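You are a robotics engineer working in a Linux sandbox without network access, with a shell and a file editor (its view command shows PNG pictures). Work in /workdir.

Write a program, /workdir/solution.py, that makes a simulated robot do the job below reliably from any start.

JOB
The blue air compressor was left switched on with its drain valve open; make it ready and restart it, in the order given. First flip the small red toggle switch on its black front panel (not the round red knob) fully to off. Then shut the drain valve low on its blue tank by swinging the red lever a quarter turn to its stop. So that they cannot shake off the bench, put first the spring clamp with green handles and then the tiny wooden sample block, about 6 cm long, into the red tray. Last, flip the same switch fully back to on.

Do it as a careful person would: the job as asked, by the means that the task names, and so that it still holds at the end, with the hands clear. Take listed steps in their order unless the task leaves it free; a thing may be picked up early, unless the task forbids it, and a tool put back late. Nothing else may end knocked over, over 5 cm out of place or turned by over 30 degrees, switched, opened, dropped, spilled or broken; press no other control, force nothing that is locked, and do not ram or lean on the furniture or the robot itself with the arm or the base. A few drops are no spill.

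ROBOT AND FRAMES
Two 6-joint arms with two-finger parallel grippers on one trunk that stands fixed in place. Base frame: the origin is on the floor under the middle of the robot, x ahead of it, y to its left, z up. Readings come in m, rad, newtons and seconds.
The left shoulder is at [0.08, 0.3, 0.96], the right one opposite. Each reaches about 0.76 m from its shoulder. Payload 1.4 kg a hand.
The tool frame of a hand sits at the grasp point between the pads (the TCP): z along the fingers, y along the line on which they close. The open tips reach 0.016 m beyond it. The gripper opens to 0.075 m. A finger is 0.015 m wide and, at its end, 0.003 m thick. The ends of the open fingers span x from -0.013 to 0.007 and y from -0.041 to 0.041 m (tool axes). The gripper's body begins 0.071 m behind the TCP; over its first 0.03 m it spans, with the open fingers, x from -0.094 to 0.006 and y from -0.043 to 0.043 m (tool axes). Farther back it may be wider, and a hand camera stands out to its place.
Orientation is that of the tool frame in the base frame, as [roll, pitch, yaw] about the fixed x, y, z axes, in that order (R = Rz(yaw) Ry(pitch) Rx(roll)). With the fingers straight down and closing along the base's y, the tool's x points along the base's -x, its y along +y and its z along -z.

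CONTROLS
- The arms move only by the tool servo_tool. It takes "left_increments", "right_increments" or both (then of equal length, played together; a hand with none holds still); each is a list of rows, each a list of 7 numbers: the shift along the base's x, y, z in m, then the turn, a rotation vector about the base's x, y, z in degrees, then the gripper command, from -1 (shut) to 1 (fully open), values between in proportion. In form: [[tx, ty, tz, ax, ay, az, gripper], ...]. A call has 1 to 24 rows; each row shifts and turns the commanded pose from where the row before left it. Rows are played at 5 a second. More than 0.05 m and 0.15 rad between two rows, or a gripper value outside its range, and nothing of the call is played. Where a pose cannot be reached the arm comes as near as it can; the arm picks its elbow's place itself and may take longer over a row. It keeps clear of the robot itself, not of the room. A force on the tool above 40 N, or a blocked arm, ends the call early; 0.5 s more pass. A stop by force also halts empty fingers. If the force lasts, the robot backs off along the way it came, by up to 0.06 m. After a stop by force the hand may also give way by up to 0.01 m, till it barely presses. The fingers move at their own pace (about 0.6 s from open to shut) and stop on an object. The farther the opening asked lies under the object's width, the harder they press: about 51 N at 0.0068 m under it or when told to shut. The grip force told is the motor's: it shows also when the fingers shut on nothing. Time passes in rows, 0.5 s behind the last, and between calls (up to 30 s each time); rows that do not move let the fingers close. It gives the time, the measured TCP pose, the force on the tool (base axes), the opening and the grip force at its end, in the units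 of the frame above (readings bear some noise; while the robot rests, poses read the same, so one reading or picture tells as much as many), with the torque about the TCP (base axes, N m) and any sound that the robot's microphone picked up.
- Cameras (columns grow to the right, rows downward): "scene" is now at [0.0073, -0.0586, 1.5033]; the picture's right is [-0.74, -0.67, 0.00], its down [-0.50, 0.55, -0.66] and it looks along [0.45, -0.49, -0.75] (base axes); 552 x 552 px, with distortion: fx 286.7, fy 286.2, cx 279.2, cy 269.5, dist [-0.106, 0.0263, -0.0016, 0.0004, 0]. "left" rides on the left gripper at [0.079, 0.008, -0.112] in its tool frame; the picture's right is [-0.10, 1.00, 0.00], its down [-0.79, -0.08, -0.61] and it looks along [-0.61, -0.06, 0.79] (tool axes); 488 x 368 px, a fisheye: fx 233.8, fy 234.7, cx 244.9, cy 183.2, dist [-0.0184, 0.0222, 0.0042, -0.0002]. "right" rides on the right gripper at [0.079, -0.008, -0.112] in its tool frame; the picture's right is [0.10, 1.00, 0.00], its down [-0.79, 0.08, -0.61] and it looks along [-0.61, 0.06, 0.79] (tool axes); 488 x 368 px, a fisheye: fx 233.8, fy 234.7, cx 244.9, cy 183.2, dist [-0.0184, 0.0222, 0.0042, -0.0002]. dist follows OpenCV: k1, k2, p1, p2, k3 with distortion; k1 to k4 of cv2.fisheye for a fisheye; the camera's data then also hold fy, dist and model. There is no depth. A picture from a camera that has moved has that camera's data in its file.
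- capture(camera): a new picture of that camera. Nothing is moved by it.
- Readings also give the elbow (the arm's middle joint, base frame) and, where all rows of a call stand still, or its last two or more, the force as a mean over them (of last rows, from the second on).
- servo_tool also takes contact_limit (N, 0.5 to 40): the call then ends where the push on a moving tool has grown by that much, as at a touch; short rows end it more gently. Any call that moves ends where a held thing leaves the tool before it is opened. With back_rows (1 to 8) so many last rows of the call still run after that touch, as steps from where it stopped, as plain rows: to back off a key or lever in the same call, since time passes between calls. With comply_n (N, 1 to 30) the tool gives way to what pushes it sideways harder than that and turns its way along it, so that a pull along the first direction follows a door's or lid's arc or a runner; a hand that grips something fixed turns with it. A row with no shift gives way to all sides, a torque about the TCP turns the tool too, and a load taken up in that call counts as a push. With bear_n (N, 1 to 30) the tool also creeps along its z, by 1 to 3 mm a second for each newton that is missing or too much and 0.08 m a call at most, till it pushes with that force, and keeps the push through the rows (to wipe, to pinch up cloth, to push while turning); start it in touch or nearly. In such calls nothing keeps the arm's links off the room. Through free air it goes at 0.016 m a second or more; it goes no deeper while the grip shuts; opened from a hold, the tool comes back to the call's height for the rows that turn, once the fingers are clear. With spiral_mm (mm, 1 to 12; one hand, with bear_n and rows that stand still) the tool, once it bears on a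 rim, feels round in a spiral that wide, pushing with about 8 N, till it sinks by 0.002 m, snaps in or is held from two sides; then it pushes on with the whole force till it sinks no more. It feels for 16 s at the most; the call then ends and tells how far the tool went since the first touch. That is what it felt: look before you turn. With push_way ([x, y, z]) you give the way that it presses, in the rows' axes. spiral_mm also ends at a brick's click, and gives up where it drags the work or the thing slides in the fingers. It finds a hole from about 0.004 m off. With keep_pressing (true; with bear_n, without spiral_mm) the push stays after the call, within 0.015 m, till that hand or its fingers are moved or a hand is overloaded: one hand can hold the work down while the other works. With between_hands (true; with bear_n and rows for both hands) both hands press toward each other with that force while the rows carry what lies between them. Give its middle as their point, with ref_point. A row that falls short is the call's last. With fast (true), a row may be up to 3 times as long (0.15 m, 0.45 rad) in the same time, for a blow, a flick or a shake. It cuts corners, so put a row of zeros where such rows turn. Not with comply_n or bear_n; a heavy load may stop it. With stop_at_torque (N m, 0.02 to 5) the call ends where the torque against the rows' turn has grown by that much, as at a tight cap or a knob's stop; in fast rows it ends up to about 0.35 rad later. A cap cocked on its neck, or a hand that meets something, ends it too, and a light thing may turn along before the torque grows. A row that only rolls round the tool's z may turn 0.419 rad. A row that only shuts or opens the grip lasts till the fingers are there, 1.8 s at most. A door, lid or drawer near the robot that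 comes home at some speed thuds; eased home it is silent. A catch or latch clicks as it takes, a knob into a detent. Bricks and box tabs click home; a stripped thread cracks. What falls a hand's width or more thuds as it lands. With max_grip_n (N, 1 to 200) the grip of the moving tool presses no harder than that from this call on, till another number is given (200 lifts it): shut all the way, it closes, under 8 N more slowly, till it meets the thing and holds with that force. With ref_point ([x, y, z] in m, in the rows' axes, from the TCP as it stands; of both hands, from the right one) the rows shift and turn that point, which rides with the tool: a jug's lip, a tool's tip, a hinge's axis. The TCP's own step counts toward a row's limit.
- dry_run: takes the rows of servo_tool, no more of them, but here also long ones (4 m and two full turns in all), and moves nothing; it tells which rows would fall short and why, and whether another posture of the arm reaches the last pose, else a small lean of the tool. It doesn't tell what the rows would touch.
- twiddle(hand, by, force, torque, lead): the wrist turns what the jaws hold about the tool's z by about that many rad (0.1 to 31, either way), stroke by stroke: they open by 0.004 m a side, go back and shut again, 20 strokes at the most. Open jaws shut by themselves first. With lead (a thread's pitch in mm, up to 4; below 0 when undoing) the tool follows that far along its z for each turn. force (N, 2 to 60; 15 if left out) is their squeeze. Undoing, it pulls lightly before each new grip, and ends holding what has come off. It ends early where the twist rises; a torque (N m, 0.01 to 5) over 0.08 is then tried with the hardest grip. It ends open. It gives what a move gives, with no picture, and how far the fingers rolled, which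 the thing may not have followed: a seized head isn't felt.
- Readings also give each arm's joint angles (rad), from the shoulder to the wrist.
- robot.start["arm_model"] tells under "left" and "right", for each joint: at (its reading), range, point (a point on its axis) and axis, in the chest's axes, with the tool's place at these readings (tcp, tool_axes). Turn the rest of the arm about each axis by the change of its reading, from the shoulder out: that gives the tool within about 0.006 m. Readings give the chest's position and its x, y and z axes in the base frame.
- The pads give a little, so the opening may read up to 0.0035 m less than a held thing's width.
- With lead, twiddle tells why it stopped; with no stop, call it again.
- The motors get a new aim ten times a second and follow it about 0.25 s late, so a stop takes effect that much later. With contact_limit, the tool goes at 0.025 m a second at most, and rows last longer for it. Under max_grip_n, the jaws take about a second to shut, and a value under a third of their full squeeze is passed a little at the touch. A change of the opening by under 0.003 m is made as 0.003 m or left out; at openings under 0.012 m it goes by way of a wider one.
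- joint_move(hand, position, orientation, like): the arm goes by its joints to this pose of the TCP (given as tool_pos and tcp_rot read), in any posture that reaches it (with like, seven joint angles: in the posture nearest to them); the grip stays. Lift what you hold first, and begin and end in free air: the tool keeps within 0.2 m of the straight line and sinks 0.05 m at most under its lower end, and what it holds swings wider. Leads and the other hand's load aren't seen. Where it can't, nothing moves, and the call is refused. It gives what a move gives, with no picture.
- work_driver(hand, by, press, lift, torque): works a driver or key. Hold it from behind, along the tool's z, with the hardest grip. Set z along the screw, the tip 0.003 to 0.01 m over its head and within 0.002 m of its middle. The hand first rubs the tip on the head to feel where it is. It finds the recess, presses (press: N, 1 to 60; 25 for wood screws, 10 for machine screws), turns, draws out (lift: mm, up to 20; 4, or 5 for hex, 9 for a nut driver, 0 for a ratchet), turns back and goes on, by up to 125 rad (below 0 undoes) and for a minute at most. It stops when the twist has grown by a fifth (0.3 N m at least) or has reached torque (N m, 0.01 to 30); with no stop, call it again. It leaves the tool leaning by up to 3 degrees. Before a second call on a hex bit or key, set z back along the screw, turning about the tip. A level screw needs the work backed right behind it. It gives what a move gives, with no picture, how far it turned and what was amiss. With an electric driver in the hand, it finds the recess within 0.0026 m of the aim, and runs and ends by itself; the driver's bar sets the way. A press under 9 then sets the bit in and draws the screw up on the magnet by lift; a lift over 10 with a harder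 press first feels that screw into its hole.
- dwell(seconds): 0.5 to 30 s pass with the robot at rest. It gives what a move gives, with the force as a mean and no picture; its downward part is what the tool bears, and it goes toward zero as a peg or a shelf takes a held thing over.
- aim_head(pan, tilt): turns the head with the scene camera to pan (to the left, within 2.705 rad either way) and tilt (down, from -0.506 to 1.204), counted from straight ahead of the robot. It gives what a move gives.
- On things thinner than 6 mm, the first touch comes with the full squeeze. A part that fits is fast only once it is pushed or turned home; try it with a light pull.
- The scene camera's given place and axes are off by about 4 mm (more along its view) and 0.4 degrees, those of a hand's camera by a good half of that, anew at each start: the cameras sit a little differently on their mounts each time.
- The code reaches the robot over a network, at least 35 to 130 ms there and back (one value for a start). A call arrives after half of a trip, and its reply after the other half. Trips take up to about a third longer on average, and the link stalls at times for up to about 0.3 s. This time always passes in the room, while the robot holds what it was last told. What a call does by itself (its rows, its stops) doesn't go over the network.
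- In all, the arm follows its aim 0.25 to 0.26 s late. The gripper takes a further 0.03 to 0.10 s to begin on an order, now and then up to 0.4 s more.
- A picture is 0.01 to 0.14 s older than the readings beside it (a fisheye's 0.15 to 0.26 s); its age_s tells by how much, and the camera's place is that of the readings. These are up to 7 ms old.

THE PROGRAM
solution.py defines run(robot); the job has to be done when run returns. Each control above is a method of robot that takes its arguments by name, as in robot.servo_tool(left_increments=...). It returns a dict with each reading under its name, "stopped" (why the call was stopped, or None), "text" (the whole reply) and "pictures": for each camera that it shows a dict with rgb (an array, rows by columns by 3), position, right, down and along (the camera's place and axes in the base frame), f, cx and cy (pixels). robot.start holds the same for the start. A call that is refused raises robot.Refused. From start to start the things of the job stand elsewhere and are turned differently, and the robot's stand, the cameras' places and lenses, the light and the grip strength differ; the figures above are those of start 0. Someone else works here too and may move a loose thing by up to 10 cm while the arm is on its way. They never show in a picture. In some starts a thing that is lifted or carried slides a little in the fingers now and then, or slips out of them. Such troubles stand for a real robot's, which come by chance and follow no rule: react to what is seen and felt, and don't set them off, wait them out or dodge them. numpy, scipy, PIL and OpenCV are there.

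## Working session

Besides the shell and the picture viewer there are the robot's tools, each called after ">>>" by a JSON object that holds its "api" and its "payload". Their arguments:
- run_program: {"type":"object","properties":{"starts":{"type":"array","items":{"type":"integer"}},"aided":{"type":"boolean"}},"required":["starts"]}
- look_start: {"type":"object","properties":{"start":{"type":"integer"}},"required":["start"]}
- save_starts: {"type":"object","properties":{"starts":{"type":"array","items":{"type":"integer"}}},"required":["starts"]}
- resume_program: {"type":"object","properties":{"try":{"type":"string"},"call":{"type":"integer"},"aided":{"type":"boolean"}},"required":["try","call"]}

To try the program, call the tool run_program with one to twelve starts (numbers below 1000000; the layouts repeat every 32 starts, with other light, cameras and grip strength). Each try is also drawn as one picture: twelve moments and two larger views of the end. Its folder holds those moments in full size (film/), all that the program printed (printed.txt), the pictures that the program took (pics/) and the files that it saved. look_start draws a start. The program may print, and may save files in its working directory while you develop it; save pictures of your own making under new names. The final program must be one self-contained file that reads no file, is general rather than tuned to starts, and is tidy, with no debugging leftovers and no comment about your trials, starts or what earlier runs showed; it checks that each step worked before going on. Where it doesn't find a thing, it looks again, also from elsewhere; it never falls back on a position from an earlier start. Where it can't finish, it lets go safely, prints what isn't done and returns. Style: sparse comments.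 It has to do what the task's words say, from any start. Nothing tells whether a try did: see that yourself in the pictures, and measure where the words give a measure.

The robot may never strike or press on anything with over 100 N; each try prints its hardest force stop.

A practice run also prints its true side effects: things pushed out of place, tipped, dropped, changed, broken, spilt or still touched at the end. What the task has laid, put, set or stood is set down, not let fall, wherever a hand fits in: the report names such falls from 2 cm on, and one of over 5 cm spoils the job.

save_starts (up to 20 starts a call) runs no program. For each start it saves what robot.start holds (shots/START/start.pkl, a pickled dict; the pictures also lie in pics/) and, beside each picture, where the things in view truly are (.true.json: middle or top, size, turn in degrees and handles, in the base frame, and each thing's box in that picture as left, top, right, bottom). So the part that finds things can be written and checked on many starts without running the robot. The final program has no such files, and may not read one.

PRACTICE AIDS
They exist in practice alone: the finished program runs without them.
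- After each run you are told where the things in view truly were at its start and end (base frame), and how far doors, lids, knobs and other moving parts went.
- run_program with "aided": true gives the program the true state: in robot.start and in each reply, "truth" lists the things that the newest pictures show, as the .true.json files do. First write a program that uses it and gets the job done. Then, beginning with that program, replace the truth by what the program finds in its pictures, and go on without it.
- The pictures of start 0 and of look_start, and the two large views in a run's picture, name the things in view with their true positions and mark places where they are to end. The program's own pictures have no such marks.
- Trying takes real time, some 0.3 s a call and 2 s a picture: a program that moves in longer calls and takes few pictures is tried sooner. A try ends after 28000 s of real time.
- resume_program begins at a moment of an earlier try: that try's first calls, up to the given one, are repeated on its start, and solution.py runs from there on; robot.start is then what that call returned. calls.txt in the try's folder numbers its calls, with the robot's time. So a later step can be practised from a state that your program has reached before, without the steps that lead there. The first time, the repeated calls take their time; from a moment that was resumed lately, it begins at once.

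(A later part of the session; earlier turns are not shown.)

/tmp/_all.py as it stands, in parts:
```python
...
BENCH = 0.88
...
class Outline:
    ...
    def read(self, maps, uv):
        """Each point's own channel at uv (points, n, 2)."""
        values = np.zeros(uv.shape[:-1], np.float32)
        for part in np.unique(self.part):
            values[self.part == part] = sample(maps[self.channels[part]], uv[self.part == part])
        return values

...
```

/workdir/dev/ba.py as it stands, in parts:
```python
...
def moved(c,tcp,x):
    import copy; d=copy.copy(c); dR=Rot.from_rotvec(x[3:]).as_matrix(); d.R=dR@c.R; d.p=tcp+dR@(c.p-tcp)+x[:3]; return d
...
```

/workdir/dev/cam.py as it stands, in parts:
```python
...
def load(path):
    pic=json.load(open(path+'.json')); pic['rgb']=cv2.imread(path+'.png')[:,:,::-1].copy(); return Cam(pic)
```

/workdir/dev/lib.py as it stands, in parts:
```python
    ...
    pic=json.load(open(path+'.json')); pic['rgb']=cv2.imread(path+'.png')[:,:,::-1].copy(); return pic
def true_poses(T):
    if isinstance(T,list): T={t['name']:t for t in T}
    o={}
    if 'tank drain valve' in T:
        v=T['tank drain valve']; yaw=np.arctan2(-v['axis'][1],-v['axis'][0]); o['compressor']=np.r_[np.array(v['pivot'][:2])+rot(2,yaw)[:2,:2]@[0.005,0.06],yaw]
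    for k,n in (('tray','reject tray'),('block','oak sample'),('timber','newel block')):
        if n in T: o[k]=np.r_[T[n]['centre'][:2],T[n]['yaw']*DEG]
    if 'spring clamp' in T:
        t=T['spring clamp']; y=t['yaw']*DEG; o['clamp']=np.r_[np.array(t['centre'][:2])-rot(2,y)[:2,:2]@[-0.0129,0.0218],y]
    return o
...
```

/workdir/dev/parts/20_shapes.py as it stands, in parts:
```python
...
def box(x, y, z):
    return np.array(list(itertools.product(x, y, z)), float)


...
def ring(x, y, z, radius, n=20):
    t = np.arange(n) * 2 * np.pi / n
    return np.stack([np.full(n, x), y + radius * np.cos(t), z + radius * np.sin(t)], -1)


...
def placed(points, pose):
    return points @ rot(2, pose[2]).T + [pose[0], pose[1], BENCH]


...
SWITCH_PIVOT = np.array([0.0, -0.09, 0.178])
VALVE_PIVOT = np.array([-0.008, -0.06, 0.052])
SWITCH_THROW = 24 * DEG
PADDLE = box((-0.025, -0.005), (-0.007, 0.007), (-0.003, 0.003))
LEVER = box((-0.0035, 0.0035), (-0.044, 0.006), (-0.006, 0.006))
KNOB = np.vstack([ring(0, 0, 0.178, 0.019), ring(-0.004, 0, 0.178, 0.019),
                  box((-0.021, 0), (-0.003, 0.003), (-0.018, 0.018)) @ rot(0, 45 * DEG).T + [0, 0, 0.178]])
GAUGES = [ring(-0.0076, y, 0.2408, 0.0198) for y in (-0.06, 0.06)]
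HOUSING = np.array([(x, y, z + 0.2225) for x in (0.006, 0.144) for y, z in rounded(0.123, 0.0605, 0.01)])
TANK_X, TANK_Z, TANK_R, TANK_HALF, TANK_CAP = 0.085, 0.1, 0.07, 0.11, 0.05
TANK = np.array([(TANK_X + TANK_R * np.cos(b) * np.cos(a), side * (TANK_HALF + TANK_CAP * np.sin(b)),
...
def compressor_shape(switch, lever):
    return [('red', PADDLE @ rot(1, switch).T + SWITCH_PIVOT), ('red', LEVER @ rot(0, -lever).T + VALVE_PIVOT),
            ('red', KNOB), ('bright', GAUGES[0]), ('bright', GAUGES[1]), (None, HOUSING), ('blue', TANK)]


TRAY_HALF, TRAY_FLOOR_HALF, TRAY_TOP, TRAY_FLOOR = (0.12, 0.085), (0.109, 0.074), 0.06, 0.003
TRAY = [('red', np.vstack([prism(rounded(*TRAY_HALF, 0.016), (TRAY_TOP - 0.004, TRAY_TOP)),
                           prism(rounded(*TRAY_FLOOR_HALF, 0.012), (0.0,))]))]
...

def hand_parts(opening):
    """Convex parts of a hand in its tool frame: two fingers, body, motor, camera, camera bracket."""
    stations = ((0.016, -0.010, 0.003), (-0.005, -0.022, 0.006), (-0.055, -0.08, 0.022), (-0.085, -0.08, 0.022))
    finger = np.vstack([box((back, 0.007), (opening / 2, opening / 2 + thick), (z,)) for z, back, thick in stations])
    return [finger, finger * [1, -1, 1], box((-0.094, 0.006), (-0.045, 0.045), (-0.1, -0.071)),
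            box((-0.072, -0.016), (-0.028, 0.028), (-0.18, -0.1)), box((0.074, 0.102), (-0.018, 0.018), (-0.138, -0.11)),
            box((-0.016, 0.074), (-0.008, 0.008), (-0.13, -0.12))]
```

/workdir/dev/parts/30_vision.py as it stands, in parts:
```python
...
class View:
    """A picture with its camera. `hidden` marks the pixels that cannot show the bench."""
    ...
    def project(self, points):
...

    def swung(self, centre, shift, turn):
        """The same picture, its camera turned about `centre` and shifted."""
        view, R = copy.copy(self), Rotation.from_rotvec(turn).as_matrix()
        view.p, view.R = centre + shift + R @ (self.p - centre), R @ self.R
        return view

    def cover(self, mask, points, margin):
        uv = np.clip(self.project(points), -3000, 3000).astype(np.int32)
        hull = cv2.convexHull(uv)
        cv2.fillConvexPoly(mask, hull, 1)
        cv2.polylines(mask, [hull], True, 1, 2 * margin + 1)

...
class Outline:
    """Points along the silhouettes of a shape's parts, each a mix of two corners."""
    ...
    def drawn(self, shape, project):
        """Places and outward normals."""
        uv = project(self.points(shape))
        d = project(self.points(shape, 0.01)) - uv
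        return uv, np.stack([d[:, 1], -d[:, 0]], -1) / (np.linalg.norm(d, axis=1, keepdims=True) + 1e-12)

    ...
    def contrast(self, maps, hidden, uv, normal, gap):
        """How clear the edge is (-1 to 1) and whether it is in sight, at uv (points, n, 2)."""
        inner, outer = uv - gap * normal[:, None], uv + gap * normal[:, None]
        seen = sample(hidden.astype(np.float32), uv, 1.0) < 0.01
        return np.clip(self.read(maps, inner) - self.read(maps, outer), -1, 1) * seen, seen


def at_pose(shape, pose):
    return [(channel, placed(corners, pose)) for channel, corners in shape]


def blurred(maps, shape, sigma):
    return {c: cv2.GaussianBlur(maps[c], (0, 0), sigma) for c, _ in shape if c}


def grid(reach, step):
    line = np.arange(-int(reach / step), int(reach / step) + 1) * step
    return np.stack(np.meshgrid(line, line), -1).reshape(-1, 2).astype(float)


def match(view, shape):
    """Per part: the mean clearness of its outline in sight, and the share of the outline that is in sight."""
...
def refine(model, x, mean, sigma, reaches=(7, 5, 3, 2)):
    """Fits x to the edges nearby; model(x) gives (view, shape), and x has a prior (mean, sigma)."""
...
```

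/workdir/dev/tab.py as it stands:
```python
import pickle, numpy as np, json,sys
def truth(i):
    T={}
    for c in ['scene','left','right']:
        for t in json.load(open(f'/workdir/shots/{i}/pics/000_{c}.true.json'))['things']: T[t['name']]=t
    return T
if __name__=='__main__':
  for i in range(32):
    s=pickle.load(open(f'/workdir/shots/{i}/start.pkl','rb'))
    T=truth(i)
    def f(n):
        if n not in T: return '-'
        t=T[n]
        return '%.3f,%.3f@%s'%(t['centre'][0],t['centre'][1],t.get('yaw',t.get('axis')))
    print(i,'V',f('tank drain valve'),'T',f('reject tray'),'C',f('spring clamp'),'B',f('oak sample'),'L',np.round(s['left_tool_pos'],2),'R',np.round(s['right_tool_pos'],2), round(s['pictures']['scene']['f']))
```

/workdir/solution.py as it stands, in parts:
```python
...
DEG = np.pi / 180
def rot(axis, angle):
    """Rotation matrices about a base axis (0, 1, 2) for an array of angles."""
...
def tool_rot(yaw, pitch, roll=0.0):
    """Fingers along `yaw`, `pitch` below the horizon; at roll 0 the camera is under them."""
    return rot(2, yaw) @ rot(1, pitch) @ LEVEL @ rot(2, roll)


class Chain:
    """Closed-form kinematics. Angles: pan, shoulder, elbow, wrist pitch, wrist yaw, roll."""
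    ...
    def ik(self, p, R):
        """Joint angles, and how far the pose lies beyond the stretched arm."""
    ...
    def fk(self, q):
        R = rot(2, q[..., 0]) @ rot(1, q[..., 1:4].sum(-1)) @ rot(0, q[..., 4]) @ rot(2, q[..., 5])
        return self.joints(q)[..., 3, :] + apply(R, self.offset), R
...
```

View /workdir/pics/m.png

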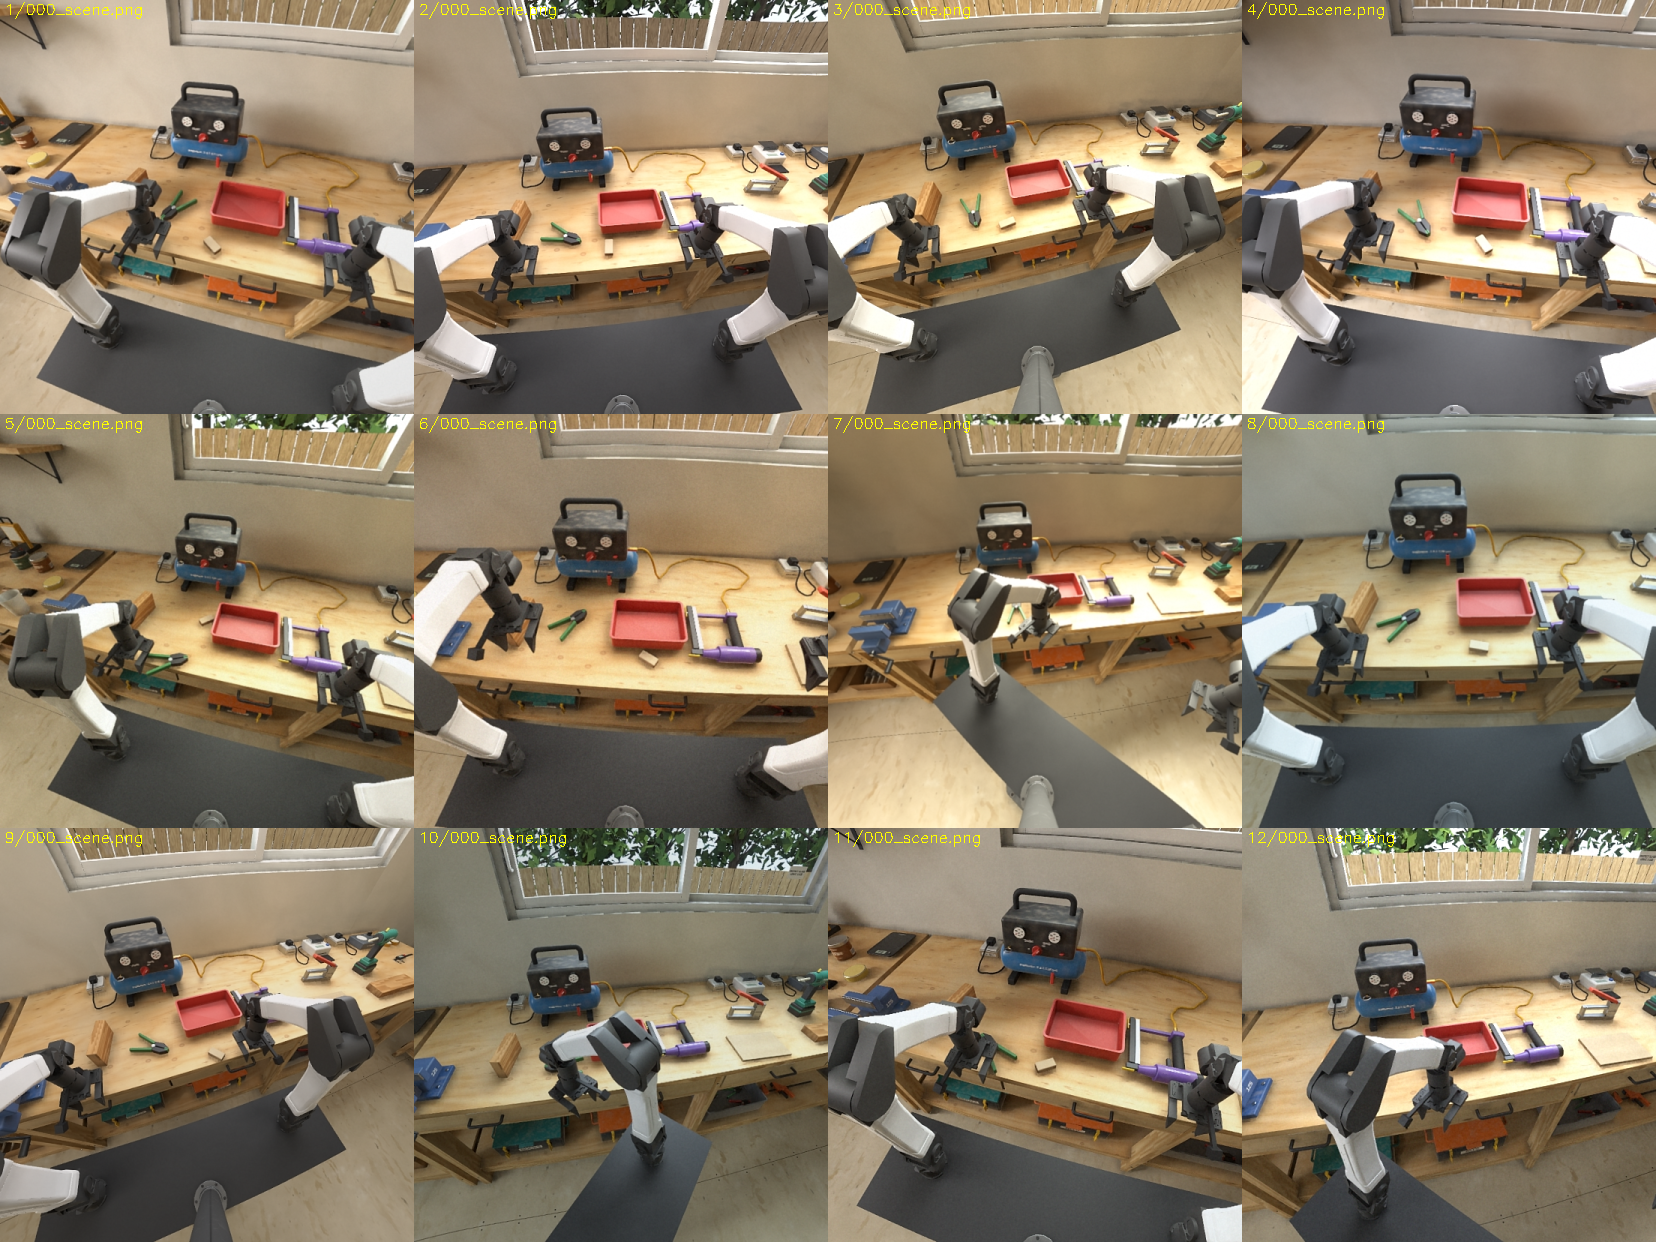

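```bash
cd /workdir && python - <<'E'
import re
p='dev/parts/20_shapes.py'; s=open(p).read()
s=s.replace("PADDLE = box((-0.025, -0.005), (-0.007, 0.007), (-0.003, 0.003))","PADDLE = box((-0.025, -0.0035), (-0.0068, 0.0068), (-0.0035, 0.0035))")
s=s.replace("LEVER = box((-0.0035, 0.0035), (-0.044, 0.006), (-0.006, 0.006))","LEVER = box((-0.0039, 0.0039), (-0.0432, 0.0048), (-0.0062, 0.0062))")
s=s.replace("ring(-0.004, 0, 0.178, 0.019),\n                  box((-0.021, 0), (-0.003, 0.003), (-0.018, 0.018))","ring(-0.006, 0, 0.178, 0.019),\n                  box((-0.02, 0), (-0.002, 0.002), (-0.0187, 0.0187))")
s=s.replace("ring(-0.0076, y, 0.2408, 0.0198)","ring(-0.0112, y, 0.2402, 0.0203)")
s=s.replace("0.085, 0.1, 0.07, 0.11, 0.05","0.079, 0.091, 0.0606, 0.1187, 0.0525")
s=s.replace("(0.12, 0.085), (0.109, 0.074), 0.06, 0.003","(0.1237, 0.0886), (0.1173, 0.0831), 0.06, 0.004")
s=s.replace("TRAY_TOP - 0.004","TRAY_TOP - 0.005")
open(p,'w').write(s)
E
cd dev && python tab.py | cut -c1-200; python -c "
import json
for t in json.load(open('/workdir/shots/4/pics/000_scene.true.json'))['things']: print(t)
" | cut -c1-300
```

```text
0 V 0.634,-0.621@[-0.71, 0.71, 0.0] T 0.398,-0.603@45.0 C 0.391,-0.350@75.0 B 0.317,-0.470@48.0 L [0.4  0.3  0.89] R [ 0.31 -0.3   0.88] 287
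1 V 0.737,0.160@[-1.0, 0.0, 0.0] T 0.558,0.005@90.0 C 0.504,0.248@156.0 B 0.386,0.098@-127.0 L [0.31 0.3  0.88] R [ 0.31 -0.3   0.88] 288
2 V 0.737,0.060@[-1.0, 0.0, 0.0] T 0.558,-0.095@90.0 C 0.493,0.161@-113.0 B 0.409,-0.001@176.0 L [0.31 0.3  0.88] R [ 0.3  -0.3   0.88] 261
3 V 0.737,0.010@[-1.0, 0.0, 0.0] T 0.558,-0.145@90.0 C 0.485,0.112@-172.0 B 0.396,0.010@-78.0 L [0.31 0.3  0.89] R [ 0.3  -0.3   0.88] 250
4 V 0.737,0.110@[-1.0, 0.0, 0.0] T 0.558,-0.045@90.0 C 0.484,0.176@-139.0 B 0.402,-0.033@-143.0 L [0.31 0.3  0.89] R [ 0.31 -0.3   0.88] 297
5 V 0.737,0.160@[-1.0, 0.0, 0.0] T 0.558,0.005@90.0 C 0.371,0.266@-64.0 B 0.576,0.171@133.0 L [0.29 0.38 0.88] R [ 0.3  -0.3   0.88] 262
6 V 0.687,0.110@[-1.0, 0.0, 0.0] T 0.508,-0.045@90.0 C 0.528,0.253@-39.0 B 0.380,-0.048@57.0 L [0.31 0.3  1.03] R [ 0.24 -0.46  1.03] 290
7 V 0.621,0.634@[-0.71, -0.71, 0.0] T 0.603,0.398@135.0 C 0.385,0.482@44.0 B 0.468,0.252@141.0 L [0.31 0.3  0.89] R [ 0.4  -0.3   0.88] 245
8 V 0.737,0.010@[-1.0, 0.0, 0.0] T 0.558,-0.145@90.0 C 0.508,0.181@-52.0 B 0.391,-0.085@-102.0 L [0.3  0.3  0.89] R [ 0.31 -0.3   0.88] 304
9 V 0.737,-0.040@[-1.0, 0.0, 0.0] T 0.558,-0.195@90.0 C 0.495,0.056@-124.0 B 0.361,-0.164@-140.0 L [0.31 0.3  0.88] R [ 0.31 -0.3   0.88] 245
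10 V 0.634,-0.621@[-0.71, 0.71, 0.0] T 0.398,-0.603@45.0 C 0.476,-0.359@40.0 B 0.304,-0.508@171.0 L [0.4  0.3  0.89] R [ 0.31 -0.3   0.88] 285
11 V 0.737,0.160@[-1.0, 0.0, 0.0] T 0.558,0.005@90.0 C 0.395,0.287@54.0 B 0.400,0.099@125.0 L [0.3  0.3  0.89] R [ 0.31 -0.3   0.88] 315
12 V 0.621,0.634@[-0.71, -0.71, 0.0] T 0.603,0.398@135.0 C 0.301,0.554@-138.0 B - L [0.31 0.3  0.89] R [ 0.4  -0.3   0.88] 320
13 V 0.737,-0.040@[-1.0, 0.0, 0.0] T 0.558,-0.195@90.0 C 0.390,0.114@62.0 B 0.434,-0.184@71.0 L [0.3  0.3  0.88] R [ 0.31 -0.3   0.88] 241
14 V 0.737,0.010@[-1.0, 0.0, 0.0] T 0.558,-0.145@90.0 C 0.491,0.130@14.0 B 0.392,0.046@-131.0 L [0.31 0.3  0.89] R [ 0.31 -0.3   0.88] 243
15 V 0.737,0.010@[-1.0, 0.0, 0.0] T 0.558,-0.145@90.0 C 0.470,0.168@-112.0 B 0.385,-0.052@-27.0 L [0.31 0.3  0.89] R [ 0.31 -0.3   0.88] 293
16 V 0.687,-0.090@[-1.0, 0.0, 0.0] T 0.463,-0.272@0.0 C 0.463,-0.010@18.0 B 0.301,-0.164@65.0 L [0.24 0.46 1.03] R [ 0.24 -0.46  0.88] 256
17 V 0.550,0.705@[-0.71, -0.71, 0.0] T 0.532,0.469@135.0 C 0.250,0.494@-49.0 B 0.390,0.427@-120.0 L [0.31 0.3  0.89] R [ 0.4  -0.3   0.88] 311
18 V 0.687,0.060@[-1.0, 0.0, 0.0] T 0.508,-0.095@90.0 C 0.374,0.169@67.0 B 0.352,-0.025@-144.0 L [0.3  0.24 1.03] R [ 0.26 -0.48  1.03] 298
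19 V 0.687,0.010@[-1.0, 0.0, 0.0] T 0.508,-0.145@90.0 C 0.456,0.108@47.0 B 0.335,-0.146@-42.0 L [0.31 0.3  1.03] R [ 0.24 -0.46  1.03] 318
20 V 0.737,0.160@[-1.0, 0.0, 0.0] T 0.558,0.005@90.0 C 0.366,0.176@-102.0 B 0.416,0.046@-142.0 L [0.29 0.38 0.88] R [ 0.31 -0.3   0.88] 302
21 V 0.687,0.010@[-1.0, 0.0, 0.0] T 0.508,-0.145@90.0 C 0.489,0.123@151.0 B 0.353,-0.149@-166.0 L [0.31 0.3  1.03] R [ 0.24 -0.46  1.03] 243
22 V 0.737,0.060@[-1.0, 0.0, 0.0] T 0.558,-0.095@90.0 C 0.470,0.172@70.0 B 0.411,0.042@-19.0 L [0.31 0.3  0.89] R [ 0.31 -0.3   0.88] 258
23 V 0.737,-0.040@[-1.0, 0.0, 0.0] T 0.558,-0.195@90.0 C 0.539,0.054@-118.0 B 0.387,0.019@-122.0 L [0.31 0.3  0.88] R [ 0.31 -0.3   0.88] 301
24 V 0.737,-0.040@[-1.0, 0.0, 0.0] T 0.558,-0.195@90.0 C 0.447,0.057@43.0 B 0.418,-0.096@26.0 L [0.31 0.3  0.89] R [ 0.3  -0.3   0.88] 287
25 V 0.737,0.060@[-1.0, 0.0, 0.0] T 0.558,-0.095@90.0 C 0.499,0.142@-26.0 B 0.356,0.040@118.0 L [0.31 0.3  0.89] R [ 0.31 -0.3   0.88] 311
26 V 0.737,0.160@[-1.0, 0.0, 0.0] T 0.558,0.005@90.0 C 0.446,0.373@-5.0 B 0.524,0.211@58.0 L [0.31 0.3  0.88] R [ 0.31 -0.3   0.88] 259
27 V 0.737,-0.040@[-1.0, 0.0, 0.0] T 0.558,-0.195@90.0 C 0.547,0.100@41.0 B 0.419,-0.149@173.0 L [0.31 0.3  0.88] R [ 0.31 -0.3   0.88] 315
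28 V 0.737,0.060@[-1.0, 0.0, 0.0] T 0.558,-0.095@90.0 C 0.556,0.155@-62.0 B 0.370,-0.037@-44.0 L [0.31 0.3  0.89] R [ 0.31 -0.3   0.88] 316
29 V 0.737,0.160@[-1.0, 0.0, 0.0] T 0.558,0.005@90.0 C 0.545,0.279@81.0 B 0.360,0.147@70.0 L [0.31 0.3  0.88] R [ 0.3  -0.3   0.88] 275
30 V 0.737,0.010@[-1.0, 0.0, 0.0] T 0.545,-0.132@98.0 C 0.557,0.177@-26.0 B 0.405,-0.158@73.0 L [0.3  0.3  0.88] R [ 0.31 -0.3   0.88] 314
31 V 0.737,0.010@[-1.0, 0.0, 0.0] T 0.558,-0.145@90.0 C 0.570,0.161@-12.0 B 0.436,-0.105@-98.0 L [0.31 0.3  0.89] R [ 0.31 -0.3   0.88] 306
{'name': 'compressor switch', 'centre': [0.731, 0.08, 1.064], 'handles': [[0.725, 0.08, 1.067]], 'moves': 'turns', 'axis': [0.0, 1.0, 0.0], 'pivot': [0.745, 0.08, 1.058], 'now': 24.0, 'shut_open': [-24.0, 24.0]}
{'name': 'tank drain valve', 'centre': [0.737, 0.11, 0.951], 'handles': [[0.737, 0.11, 0.964]], 'moves': 'turns', 'axis': [-1.0, 0.0, 0.0], 'pivot': [0.74, 0.11, 0.932], 'now': 90.0, 'shut_open': [0.0, 90.0], 'box': [278, 203, 283, 218]}
{'name': 'spring clamp', 'centre': [0.484, 0.176, 0.89], 'size': [0.149, 0.044, 0.02], 'yaw': -139.0, 'tilt': 0, 'foot_top_z': [0.88, 0.9], 'box': [233, 266, 251, 315]}
{'name': 'reject tray', 'centre': [0.558, -0.045, 0.91], 'size': [0.24, 0.17, 0.06], 'yaw': 90.0, 'tilt': 0, 'foot_top_z': [0.88, 0.94], 'box': [279, 235, 384, 308]}
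{'name': 'oak sample', 'centre': [0.402, -0.033, 0.889], 'size': [0.06, 0.03, 0.019], 'yaw': -143.0, 'tilt': 0, 'foot_top_z': [0.88, 0.899], 'box': [310, 313, 335, 340]}
{'name': 'nailer safety nose', 'centre': [0.44, -0.192, 0.906], 'moves': 'slides', 'axis': [0.0, -1.0, 0.0], 'now': -0.0, 'shut_open': [0.0, 0.006], 'box': [383, 313, 399, 318]}
{'name': 'spring clamp handle', 'centre': [0.451, 0.2, 0.89], 'handles': [[0.487, 0.252, 0.89]], 'moves': 'turns', 'axis': [0.0, 0.0, -1.0], 'pivot': [0.46, 0.184, 0.89], 'now': -0.0, 'shut_open': [0.0, 38.0], 'box': [207, 278, 249, 316]}
{'name': 'nailer trigger', 'centre': [0.494, -0.315, 0.906], 'handles': [[0.495, -0.308, 0.906]], 'moves': 'slides', 'axis': [0.0, -1.0, 0.0], 'now': -0.0, 'shut_open': [0.0, 0.006], 'box': [434, 296, 443, 306]}
{'name': 'brad nailer', 'centre': [0.537, -0.295, 0.906], 'size': [0.22, 0.226, 0.052], 'yaw': 90.0, 'tilt': 0, 'foot_top_z': [0.88, 0.932], 'box': [386, 251, 464, 324]}
{'name': 'newel block', 'centre': [0.53, 0.4, 0.924], 'size': [0.16, 0.038, 0.089], 'yaw': -10.0, 'tilt': 0, 'foot_top_z': [0.88, 0.969], 'box': [159, 226, 188, 277]}
{'name': 'nailer magazine', 'centre': [0.56, -0.201, 0.904], 'handles': [[0.645, -0.2, 0.906]], 'moves': 'slides', 'axis': [1.0, 0.0, 0.0], 'now': 0.0, 'shut_open': [0.0, 0.11], 'box': [382, 249, 398, 308]}
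{'name': 'pulls drawer', 'centre': [0.564, -0.123, 0.761], 'handles': [[0.319, -0.123, 0.778]], 'moves': 'slides', 'axis': [-1.0, 0.0, 0.0], 'now': 0.0, 'shut_open': [0.0, 0.328], 'box': [233, 347, 472, 391]}
{'name': 'nailer magazine catch', 'centre': [0.625, -0.186, 0.906], 'handles': [[0.64, -0.184, 0.906]], 'moves': 'turns', 'axis': [0.0, 0.0, -1.0], 'pivot': [0.618, -0.189, 0.906], 'now': -0.0, 'shut_open': [0.0, 14.0], 'box': [380, 251, 385, 267]}
{'name': 'hinges drawer', 'centre': [0.564, 0.493, 0.761], 'handles': [[0.319, 0.493, 0.778]], 'moves': 'slides', 'axis': [-1.0, 0.0, 0.0], 'now': 0.0, 'shut_open': [0.0, 0.328], 'box': [80, 327, 234, 360]}
{'name': 'niche back', 'centre': [0.43, -0.65, 0.886], 'size': [0.24, 0.15, 0.012], 'yaw': -93.0, 'tilt': 0, 'foot_top_z': [0.88, 0.892], 'box': [526, 339, 570, 371]}
```

```bash
cd /workdir && python - <<'E'
import pickle
L=pickle.load(open('runs/004_start4/log.pkl','rb'))
r=[e for e in L if e[0]=='go'][5][4]
print(r['text']); print(list(r))
c=[e for e in L if e[0]=='cap'][0][2]; print(c['text']); print({k:v for k,v in c['pictures']['left'].items() if k!='rgb'})
E
ls runs runs/004_start4; head -c 600 runs/004_start4/calls.txt
```

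```text
t: 10.4
left_tool_pos: [0.6793, 0.1026, 1.0652]
left_tcp_rot: [-1.909, 0.003, -1.829]
left_ft_force: [1.7, 0.1, 0.8]
left_torque: [0.04, 0.05, -0.01]
left_width: 0.0
left_gripper_force: 43.2
left_joint angles: [0.236, 0.614, 0.0, 1.319, -0.024, 1.552, 1.56]
left_elbow: [0.227, 0.26, 1.176]
right_tool_pos: [0.3092, -0.2994, 0.996]
right_tcp_rot: [3.138, -0.015, -3.14]
right_ft_force: [-0.3, -0.4, -1.7]
right_torque: [0.05, -0.01, 0.02]
right_width: 0.0751
right_gripper_force: 0.1
right_joint angles: [0.0, 0.094, 0.0, 1.667, 1.396, 1.567, -0.002]
right_elbow: [0.1051, -0.3, 1.223]
left joints allow a turn about the tool's z of: [3.665, -0.349]
chest position: [0.0, 0.0002, 0.96]
chest axes: [[1.0, 0.0, 0.0], [0.0, 1.0, 0.0], [0.0, 0.0, 1.0]]
head pan, tilt: [0.134, 0.859]
['stopped', 'text', 't', 'left_tool_pos', 'left_tcp_rot', 'left_ft_force', 'left_torque', 'left_width', 'left_gripper_force', 'left_joint angles', 'left_elbow', 'right_tool_pos', 'right_tcp_rot', 'right_ft_force', 'right_torque', 'right_width', 'right_gripper_force', 'right_joint angles', 'right_elbow', "left joints allow a turn about the tool's z of", 'chest position', 'chest axes', 'head pan, tilt', 'truth', 'pictures']
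taken
{'position': array([0.4983, 0.0877, 1.0963]), 'right': array([-0.32  ,  0.1803, -0.9301]), 'down': array([-0.3279,  0.9   ,  0.2872]), 'along': array([ 0.8889,  0.3969, -0.2288]), 'f': 233.8, 'cx': 244.9, 'cy': 183.2, 'fy': 234.7, 'dist': array([-0.0184,  0.0222,  0.0042, -0.0002]), 'model': 'fisheye', 'age_s': 0.201}
runs:
003_start4
004_start4

runs/004_start4:
calls.txt
film
film.png
log.pkl
pics
printed.txt
solution.py
1 1.8 s servo_tool
2 3.5 s servo_tool
3 8.1 s servo_tool
4 8.9 s servo_tool
5 9.7 s servo_tool
6 10.4 s servo_tool
7 11.2 s servo_tool
8 11.9 s servo_tool
9 12.7 s servo_tool
10 13.5 s servo_tool
11 14.2 s servo_tool
12 15.0 s servo_tool
13 15.8 s servo_tool
14 16.5 s servo_tool
15 17.3 s servo_tool
16 18.1 s servo_tool
17 18.9 s servo_tool
18 19.6 s servo_tool
19 20.4 s servo_tool
20 21.2 s servo_tool
21 21.9 s servo_tool
22 22.7 s servo_tool
23 23.4 s servo_tool
24 24.2 s servo_tool
25 25.0 s servo_tool
26 25.8 s servo_tool
27 26.5 s servo_tool
28 27.3 s servo_tool
29 28.1 s servo_tool
30 28
```

```bash
cd /workdir && cat > dev/parts/40_room.py <<'E'


# Clearance: a hand is a cloud of points, a thing on the bench a few boxes (x, y, z ranges in its own frame).

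PADDLE_BOX = ((-0.025, 0.0), (-0.097, -0.083), (0.164, 0.192))
LEVER_BOX = ((-0.012, 0.03), (-0.105, -0.05), (0.04, 0.096))
BOXES = {
    'compressor': [((0.0, 0.15), (-0.125, 0.125), (0.16, 0.37)), ((-0.012, 0.0), (-0.082, 0.082), (0.22, 0.262)),
                   ((-0.022, 0.0), (-0.02, 0.02), (0.158, 0.198)), ((-0.03, 0.0), (0.08, 0.12), (0.15, 0.2)),
                   ((0.019, 0.14), (-0.172, 0.172), (0.0, 0.16)), PADDLE_BOX, LEVER_BOX],
    'tray': [((-0.124, 0.124), sorted((s * 0.081, s * 0.089)), (0.0, TRAY_TOP)) for s in (-1, 1)] +
            [(sorted((s * 0.115, s * 0.124)), (-0.089, 0.089), (0.0, TRAY_TOP)) for s in (-1, 1)],
    'timber': [((-0.08, 0.08), (-0.019, 0.019), (0.0, 0.089))],
    'clamp': [((-0.03, 0.062), (-0.024, 0.024), (0.0, 0.02)), ((-0.087, -0.03), (-0.044, 0.044), (0.0, 0.02))],
    'block': [((-0.03, 0.03), (-0.015, 0.015), (0.0, 0.019))]}
CLUTTER = 0.06


def lattice(corners, step=0.025):
    """Points over the faces of the box around these corners."""
    low, high = corners.min(0), corners.max(0)
    points = box(*(np.linspace(a, b, int((b - a) / step) + 2) for a, b in zip(low, high)))
    return points[(np.isclose(points, low) | np.isclose(points, high)).any(1)]


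def hand_points(opening):
    """The points of the fingers, and those of the rest of the hand."""
    finger, _, *rest = hand_parts(opening)
    stations = finger.reshape(4, 4, 3)
    rings = np.vstack([np.linspace(a, b, 4, endpoint=False) for a, b in zip(stations[:2], stations[1:])])
    finger = np.vstack([rings.reshape(-1, 3), (rings[:, 1] + rings[:, 3]) / 2])
    return np.vstack([finger, finger * [1, -1, 1]]), np.vstack([lattice(part) for part in rest])


def distance(points, poses, without=()):
    """From each point to the nearest box of the things at these poses."""
    nearest = np.full(points.shape[:-1], 1.0, np.float32)
    for name, pose in poses.items():
        if name in without:
            continue
        x, y, z = np.moveaxis(((points - [*pose[:2], BENCH]) @ rot(2, pose[2])).astype(np.float32), -1, 0)
        for ranges in BOXES[name]:
            if ranges not in without:
                dx, dy, dz = (np.maximum(low - v, v - high) for v, (low, high) in zip((x, y, z), ranges))
                outside = np.sqrt(np.maximum(dx, 0) ** 2 + np.maximum(dy, 0) ** 2 + np.maximum(dz, 0) ** 2)
                nearest = np.minimum(nearest, outside + np.minimum(np.maximum(np.maximum(dx, dy), dz), 0))
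    return nearest


def carried(points, p, R):
    return p[..., None, :] + points @ np.swapaxes(R, -1, -2)


def short(value, wanted):
    """By what share a value falls short of what is wanted, squared."""
    return np.maximum(1 - value / wanted, 0) ** 2
E
cat > dev/parts/50_arm.py <<'E'


class Trouble(Exception):
    """A step cannot be done."""


class Arm:
    """One arm. `read` holds its joint readings; `error`, which the hand camera measures, makes them true."""

    FRICTION = np.array([3, 9, 9, 6, 4, 3]) * 1e-3
    DOUBT = np.array([12, 15, 20, 45, 35, 35]) * 1e-3

    def __init__(self, robot, side):
        self.robot, self.side, self.sign = robot, side, 1 if side == 'left' else -1
        self.chain = Chain(robot.start['arm_model'][side], np.array(robot.start['chest position']))
        self.error, self.grip, self.load = np.zeros(6), 1.0, np.zeros((0, 3))
        self.note(robot.start)
        self.aim = self.read.copy()

    def note(self, reply):
        R = Rotation.from_euler('xyz', reply[self.side + '_tcp_rot']).as_matrix()
        self.read = self.chain.ik(np.array(reply[self.side + '_tool_pos']), R)[0]
        self.width, self.force = reply[self.side + '_width'], np.array(reply[self.side + '_ft_force'])

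    @property
    def q(self):
        return self.read + self.error

    def pose(self):
        return self.chain.fk(self.q)

    def solve(self, p, R):
        """Joint angles for poses, and the angle that is left to the nearest joint limit."""
        q, beyond = self.chain.ik(p, R)
        spare = np.minimum(q - self.error - self.chain.low - [0, 0, 0.25, 0, 0, 0], self.chain.high - q + self.error)
        return q, np.where(beyond > 0, -1.0, spare.min(-1))

    def raised(self, q, height):
        """The shoulder alone lifts the hand: nearly straight up, and within reach from any posture."""
        radius = np.linalg.norm((self.chain.fk(q)[0] - self.chain.base)[..., :2], axis=-1) - self.chain.links[0]
        return q - (height / radius)[..., None] * np.eye(6)[1]

    def gaps(self, q, opening, poses, without=()):
        """Distance of fingers and of the rest to the things' boxes, and the height of the rest over the bench."""
        p, R = self.chain.fk(q)
        fingers, rest = hand_points(opening)
        fingers, rest = carried(np.vstack([fingers, self.load]), p, R), carried(rest, p, R)
        joints = self.chain.joints(q)
        links = np.concatenate([joints[..., 1:, :], (joints[..., 1:-1, :] + joints[..., 2:, :]) / 2], -2)
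        return (distance(fingers, poses, without).min(-1),
                np.minimum(distance(rest, poses, without).min(-1), distance(links, poses, without).min(-1) - 0.045),
                np.minimum(rest[..., 2].min(-1), links[..., 2].min(-1) - 0.045) - BENCH)

    def between(self, knots, step):
        """Joint angles along a path, the TCP going about `step` from one to the next."""
        out = [knots[0]]
        for a, b in zip(knots[:-1], knots[1:]):
            p, R = self.chain.fk(np.linspace(a, b, 9))
            turns = Rotation.from_matrix(R[1:] @ np.swapaxes(R[:-1], 1, 2)).magnitude()
            length = 8 * max(np.linalg.norm(np.diff(p, axis=0), axis=1).max(), 0.3 * turns.max())
            out += list(np.linspace(a, b, int(length / step) + 2)[1:])
        return np.array(out)

    def play(self, aims, step=0.035, **options):
        """Leads the motors' aim through these readings. False if the robot stopped on the way."""
        aims = np.clip(aims, self.chain.low + [0.01, 0.01, 0.15, 0.01, 0.01, 0.01], self.chain.high - 0.01)
        p, R = self.chain.fk(self.between([self.aim, *aims], step))
        turns = Rotation.from_matrix(R[1:] @ np.swapaxes(R[:-1], 1, 2)).as_rotvec(degrees=True)
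        rows = np.c_[np.diff(p, axis=0), turns, np.full(len(turns), self.grip)]
        for part in np.array_split(rows, (len(rows) + 23) // 24):
            reply = self.robot.servo_tool(**{self.side + '_increments': part.tolist()}, **options)
            self.note(reply)
            if reply['stopped']:
                self.aim = self.read.copy()
                trace('STOPPED', reply['stopped'])  # dev
                return False
        self.aim = aims[-1]
        return True

    def go(self, *path, step=0.035, within=None):
        """Moves through true joint angles. Each joint is aimed past its goal by what friction holds it back."""
        path = np.array(path) - self.error
        goal = self.chain.fk(path[-1])
        for attempt in range(5 if within else 1):
            lag = self.aim - self.read
            left = path[-1] - (path[-2] if len(path) > 1 else self.read)
            lead = np.sign(left) * np.maximum(np.abs(lag), self.FRICTION)
            path[-1] += np.where(np.abs(left) > self.FRICTION / 4, lead, lag)
            if not self.play(path, step):
                return False
            p, R = self.chain.fk(self.read)
            miss = np.linalg.norm(p - goal[0]), Rotation.from_matrix(R @ goal[1].T).magnitude()
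            trace('  go', self.side[0], attempt, np.round((p - goal[0]) * 1000, 1), '%.1f deg' % (miss[1] / DEG), 'lag', np.round((self.aim - self.read) * 1000), self.force, level=2)  # dev
            if within and miss[0] < within and miss[1] < 12 * within:
                break
            path = self.chain.ik(*goal)[0][None]
        return True

    def open_to(self, width, **options):
        self.grip = float(np.clip(2 * width / 0.075 - 1, -1, 1))
        self.play([self.aim], **options)

    def travel(self, goal, poses, within=None):
        """Goes to `goal` over the things on the bench, raising both ends of the way as much as is needed."""
        start, routes = self.q, []
        for up, down in itertools.product((0.0, 0.05, 0.12, 0.22), repeat=2):
            a, b = self.raised(start, up), self.raised(goal, down)
            for fold in (0.0, 0.5):
                middle = (a + b) / 2 + fold * np.array([0, -1.0, 0.8, 0, 0, 0])
                knots = [start] + [a] * (up > 0) + [middle] * (fold > 0) + [b] * (down > 0) + [goal]
                if (np.array(knots[1:-1]).reshape(-1, 6) > self.chain.high - 0.03).any():
                    continue
                q = self.between(knots, 0.02)
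                fingers, rest, height = self.gaps(q, self.width, poses)
                p, R = self.chain.fk(q)
                tips = carried(np.vstack([TIP, self.load]), p, R)[..., 2].min(-1) - BENCH
                away = np.minimum(*(np.linalg.norm((p - end)[:, :2], axis=1) for end in p[[0, -1]]))
                gap = np.minimum(np.minimum(fingers, rest), np.where(away > 0.03, np.minimum(tips, height) - CLUTTER, 1))
                routes.append((short(gap, 0.045).sum() + 0.004 * len(q), gap.min() - min(gap[0], gap[-1], 0.02), knots))
        _, margin, knots = min(routes, key=lambda route: route[0] + 100 * (route[1] < -0.008))
        trace(' travel', self.side, len(knots), 'cost %.2f margin %.3f' % (_, margin), level=2)  # dev
        if margin < -0.008:
            raise Trouble('no free way for the %s arm' % self.side)
        if not self.go(*knots[1:], within=within):
            raise Trouble('the %s arm was stopped on its way' % self.side)

    def look(self):
        """A picture of the hand camera, as a function that gives its View for any joint error."""
        self.note(self.robot.dwell(seconds=0.5))
        view, read = View(self.robot.capture(camera=self.side)['pictures'][self.side]), self.read
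        p, R = self.chain.fk(read)
        for part in hand_parts(self.width)[:3]:
            view.cover(view.hidden, carried(part, p, R), 3)
        place, axes = R.T @ (view.p - p), R.T @ view.R

        def at(error):
            p, R = self.chain.fk(read + error)
            return view.moved(p + R @ place, R @ axes)
        return at

    def hide_in(self, view):
        joints = self.chain.joints(self.q)
        cube = box(*[(-0.045, 0.045)] * 3)
        for a, b in zip(joints[:-1], joints[1:]):
            view.cover(view.hidden, np.vstack([a + cube, b + cube]), 2)
        for part in hand_parts(self.width):
            view.cover(view.hidden, carried(part, *self.pose()), 5)
E
python - <<'E'
p='/workdir/dev/parts/30_vision.py'; s=open(p).read()
a=s.index('    def swung('); b=s.index('    def cover(')
s=s[:a]+'''    def moved(self, p, R):
        view = copy.copy(self)
        view.p, view.R = p, R
        return view

'''+s[b:]
s+='''

def align(views, error, doubt, shape):
    """The joint error with which a shape of known place roughly covers its image; views(error) gives the View."""
    view, shifts, best = views(error), grid(54, 3), (-np.inf,)
    maps = blurred(view.maps, shape, 2.0)
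    for roll, ahead in itertools.product((-4 * DEG, 0, 4 * DEG), (-0.015, 0, 0.015)):
        trial = view.moved(view.p + ahead * view.R[:, 2], view.R @ rot(2, roll))
        outline = Outline(trial, shape, 5)
        uv, normal = outline.drawn(shape, trial.project)
        value = outline.contrast(maps, view.hidden, uv[:, None] + shifts, normal, 3.0)[0]
        k = value.mean(0).argmax()
        if value[:, k].mean() > best[0]:
            clear = value[:, k] > 0.3
            best = value[:, k].mean(), outline.points(shape)[clear], uv[clear] + shifts[k]
    _, points, uv = best
    return least_squares(lambda x: np.r_[0.1 * (views(x).project(points) - uv).ravel(), (x - error) / doubt],
                         error, x_scale=0.01).x
'''
open(p,'w').write(s)
p='/workdir/dev/parts/20_shapes.py'; s=open(p).read()
s=s.replace("def hand_parts(opening):","TIP = np.array([0.0, 0.0, 0.016])\n\n\ndef hand_parts(opening):")
open(p,'w').write(s)
E
cat > dev/harness.py <<'E'


import pickle, time
np.set_printoptions(precision=3, suppress=True, linewidth=170)
VERBOSE = 1
STATE = {'truth': {}, 't': 0.0, 'n': 0, 'pic': 0, 'log': []}


def trace(*a, level=1):
    line = '[%3d %5.1f] ' % (STATE['n'], STATE['t']) + ' '.join(str(x) for x in a)
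    with open('trace.txt', 'a') as f:
        f.write(line + '\n')
    if level <= VERBOSE - 1:
        print(line)


def true_poses(T):
    o = {}
    if 'tank drain valve' in T:
        v = T['tank drain valve']; yaw = np.arctan2(-v['axis'][1], -v['axis'][0]); o['compressor'] = np.r_[np.array(v['pivot'][:2]) + rot(2, yaw)[:2, :2] @ [0.005, 0.06], yaw]
    for k, n in (('tray', 'reject tray'), ('block', 'oak sample'), ('timber', 'newel block')):
        if n in T: o[k] = np.r_[T[n]['centre'][:2], T[n]['yaw'] * DEG]
    if 'spring clamp' in T:
        t = T['spring clamp']; y = t['yaw'] * DEG; o['clamp'] = np.r_[np.array(t['centre'][:2]) - rot(2, y)[:2, :2] @ [-0.0129, 0.0218], y]
    return o


def now(name):
    return STATE['truth'].get(name, {}).get('now')


def snap(view, shapes, tag):
    im = view.rgb[:, :, ::-1].copy()
    im[view.hidden > 0] = (im[view.hidden > 0] * 0.8 + [30, 0, 30]).astype(np.uint8)
    for sh in shapes:
        o = Outline(view, sh, 3); uv, n = o.drawn(sh, view.project)
        for p in uv[::2]:
            if np.abs(p).max() < 2000: cv2.circle(im, tuple((p * 16).astype(int)), 10, (0, 255, 255), -1, cv2.LINE_AA, 4)
    cv2.imwrite('fit_%03d_%s.jpg' % (STATE['n'], tag), im, [cv2.IMWRITE_JPEG_QUALITY, 92])


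class Spy:
    def __init__(self, robot):
        self._r, self.start, self.Refused = robot, robot.start, robot.Refused
        self._see(robot.start)

    def _see(self, r):
        for t in r.get('truth') or []: STATE['truth'][t['name']] = t
        STATE['t'] = r.get('t', STATE['t'])

    def __getattr__(self, name):
        f = getattr(self._r, name)
        def call(**kw):
            r = f(**kw); STATE['n'] += 1; self._see(r)
            extra = {k: v for k, v in r.items() if not (k.startswith(('left', 'right', 'chest', 'head')) or k in ('t', 'text', 'truth', 'pictures', 'stopped'))}
            if extra or r.get('stopped'): trace('   !', name, extra, r.get('stopped'), level=2)
            STATE['log'].append((name, {k: v for k, v in kw.items()}, {k: v for k, v in r.items() if k != 'pictures'}))
            return r
        return call


def spied(run):
    def go(robot):
        try:
            run(Spy(robot))
        finally:
            pickle.dump(STATE['log'], open('log.pkl', 'wb'))
    return go
E
cat > dev/build.py <<'E'
import sys,glob,re
src=''.join(open(f).read() for f in sorted(glob.glob('/workdir/dev/parts/*.py')))
if sys.argv[1:]==['final']:
    src=''.join(l for l in src.splitlines(True) if not l.rstrip().endswith('# dev'))
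else:
    src+=open('/workdir/dev/harness.py').read()
    for f in sys.argv[1:]: src+='\n\n'+open(f).read()
    src+='\n\nrun = spied(run)\n'
open('/workdir/solution.py','w').write(src); compile(src,'solution.py','exec'); print(len(src.splitlines()),'lines')
E
cat > dev/exp3.py <<'E'
def panel_look(arm, poses, state, tag):
    views = arm.look(); c = poses['compressor']
    shape = lambda x: at_pose(compressor_shape(x[6], x[7]), c)
    x0 = np.r_[arm.error, state]
    x = x0.copy(); x[:6] = align(views, arm.error, arm.DOUBT, shape(x))
    x = refine(lambda x: (views(x[:6]), shape(x)), x, x0, np.r_[arm.DOUBT, 0.3, 0.3], (8, 6, 4, 3, 2))
    arm.error = x[:6]; v = views(x[:6]); q, s = match(v, shape(x)); snap(v, [shape(x)], tag)
    trace('look', np.round(x[:6] * 1000), 'dp', np.round((arm.pose()[0] - arm.chain.fk(arm.read)[0]) * 1000), 'angles', np.round(x[6:] / DEG, 1), 'true', now('compressor switch'), now('tank drain valve'), np.round(q, 1))


def run(robot):
    arms = {s: Arm(robot, s) for s in ('left', 'right')}
    poses = true_poses(STATE['truth']); c = poses['compressor']; F = rot(2, c[2])
    for arm in arms.values():
        p, R = arm.pose(); arm.go(arm.solve(p + [0, 0, max(0, 0.98 - p[2])], R)[0])
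    arm = arms['left']; arm.open_to(0)
    R = tool_rot(c[2] - 10 * DEG, 8 * DEG, -90 * DEG)
    def at(local): return arm.solve(placed(np.array(local), c) - R @ TIP, R)[0]
    def tip(): p, Q = arm.pose(); return np.round(F.T @ (p + Q @ TIP - [*c[:2], BENCH]) * 1000, 1)
    S = SWITCH_PIVOT; st = [SWITCH_THROW, np.pi / 2]
    arm.travel(at(S + [-0.09, 0, 0.03]), poses); panel_look(arm, poses, st, 'a')
    arm.go(at(S + [-0.045, 0, 0.028]), within=0.0015); panel_look(arm, poses, st, 'b')
    arm.go(at(S + [-0.013, 0, 0.028]), within=0.0015); panel_look(arm, poses, st, 'c'); trace('tip', tip())
    arm.go(at(S + [-0.013, 0, 0.024]), within=0.0015)
    for k in range(12):
        arm.play([arm.raised(arm.aim, -0.006)]); trace('push', tip(), 'lag', np.round((arm.aim - arm.read) * 1000), arm.force)
        if k % 3 == 2: panel_look(arm, poses, st, 'd')
        if tip()[2] < 178 - 22: break
    arm.go(at(S + [-0.045, 0, -0.01]), within=0.0015); panel_look(arm, poses, [-SWITCH_THROW, np.pi / 2], 'e')
    st = [-SWITCH_THROW, np.pi / 2]
    arm.go(at(S + [-0.09, 0, 0.0]))
    V = VALVE_PIVOT; R = tool_rot(c[2] - 15 * DEG, 22 * DEG, -90 * DEG)
    arm.travel(at(V + [-0.07, 0.025, 0.06]), poses); panel_look(arm, poses, st, 'f')
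    arm.go(at(V + [-0.025, 0.025, 0.04]), within=0.0015); panel_look(arm, poses, st, 'g')
    arm.go(at(V + [0.012, 0.025, 0.033]), within=0.0015); panel_look(arm, poses, st, 'h'); trace('tip', tip())
    for k in range(10):
        p, Q = arm.chain.fk(arm.aim)
        arm.play([arm.chain.ik(p + F @ [0, -0.008, 0], Q)[0]]); trace('push', tip(), 'lag', np.round((arm.aim - arm.read) * 1000), arm.force)
        if k % 3 == 2: panel_look(arm, poses, st, 'i')
        if tip()[1] < -75: break
    panel_look(arm, poses, st, 'j')
    arm.go(at(V + [-0.07, 0.0, 0.06]))
    # what becomes of the aim after a stop
    p, Q = arm.chain.fk(arm.aim)
    arm.play([arm.chain.ik(p + [-0.06, 0, 0.03], Q)[0]], contact_limit=0.5); r0 = arm.read.copy()
    trace(STATE['log'][-1][2]['text'][:300])
    for d in (0, 0.012, 0.012, 0.012, -0.012, -0.012, -0.012, -0.012):
        arm.play([arm.aim - d * np.array([1, 1, 1, 1, 1, 1])]); trace('after', np.round((arm.aim - r0) * 1000), np.round((arm.read - r0) * 1000))
E
python dev/build.py dev/exp3.py
sed -i 's/^def true_poses/def trace(*a,level=1):\n    if level<=VERB: print(*a)\nVERB=1\ndef true_poses/' dev/lib.py
```

```text
714 lines
```

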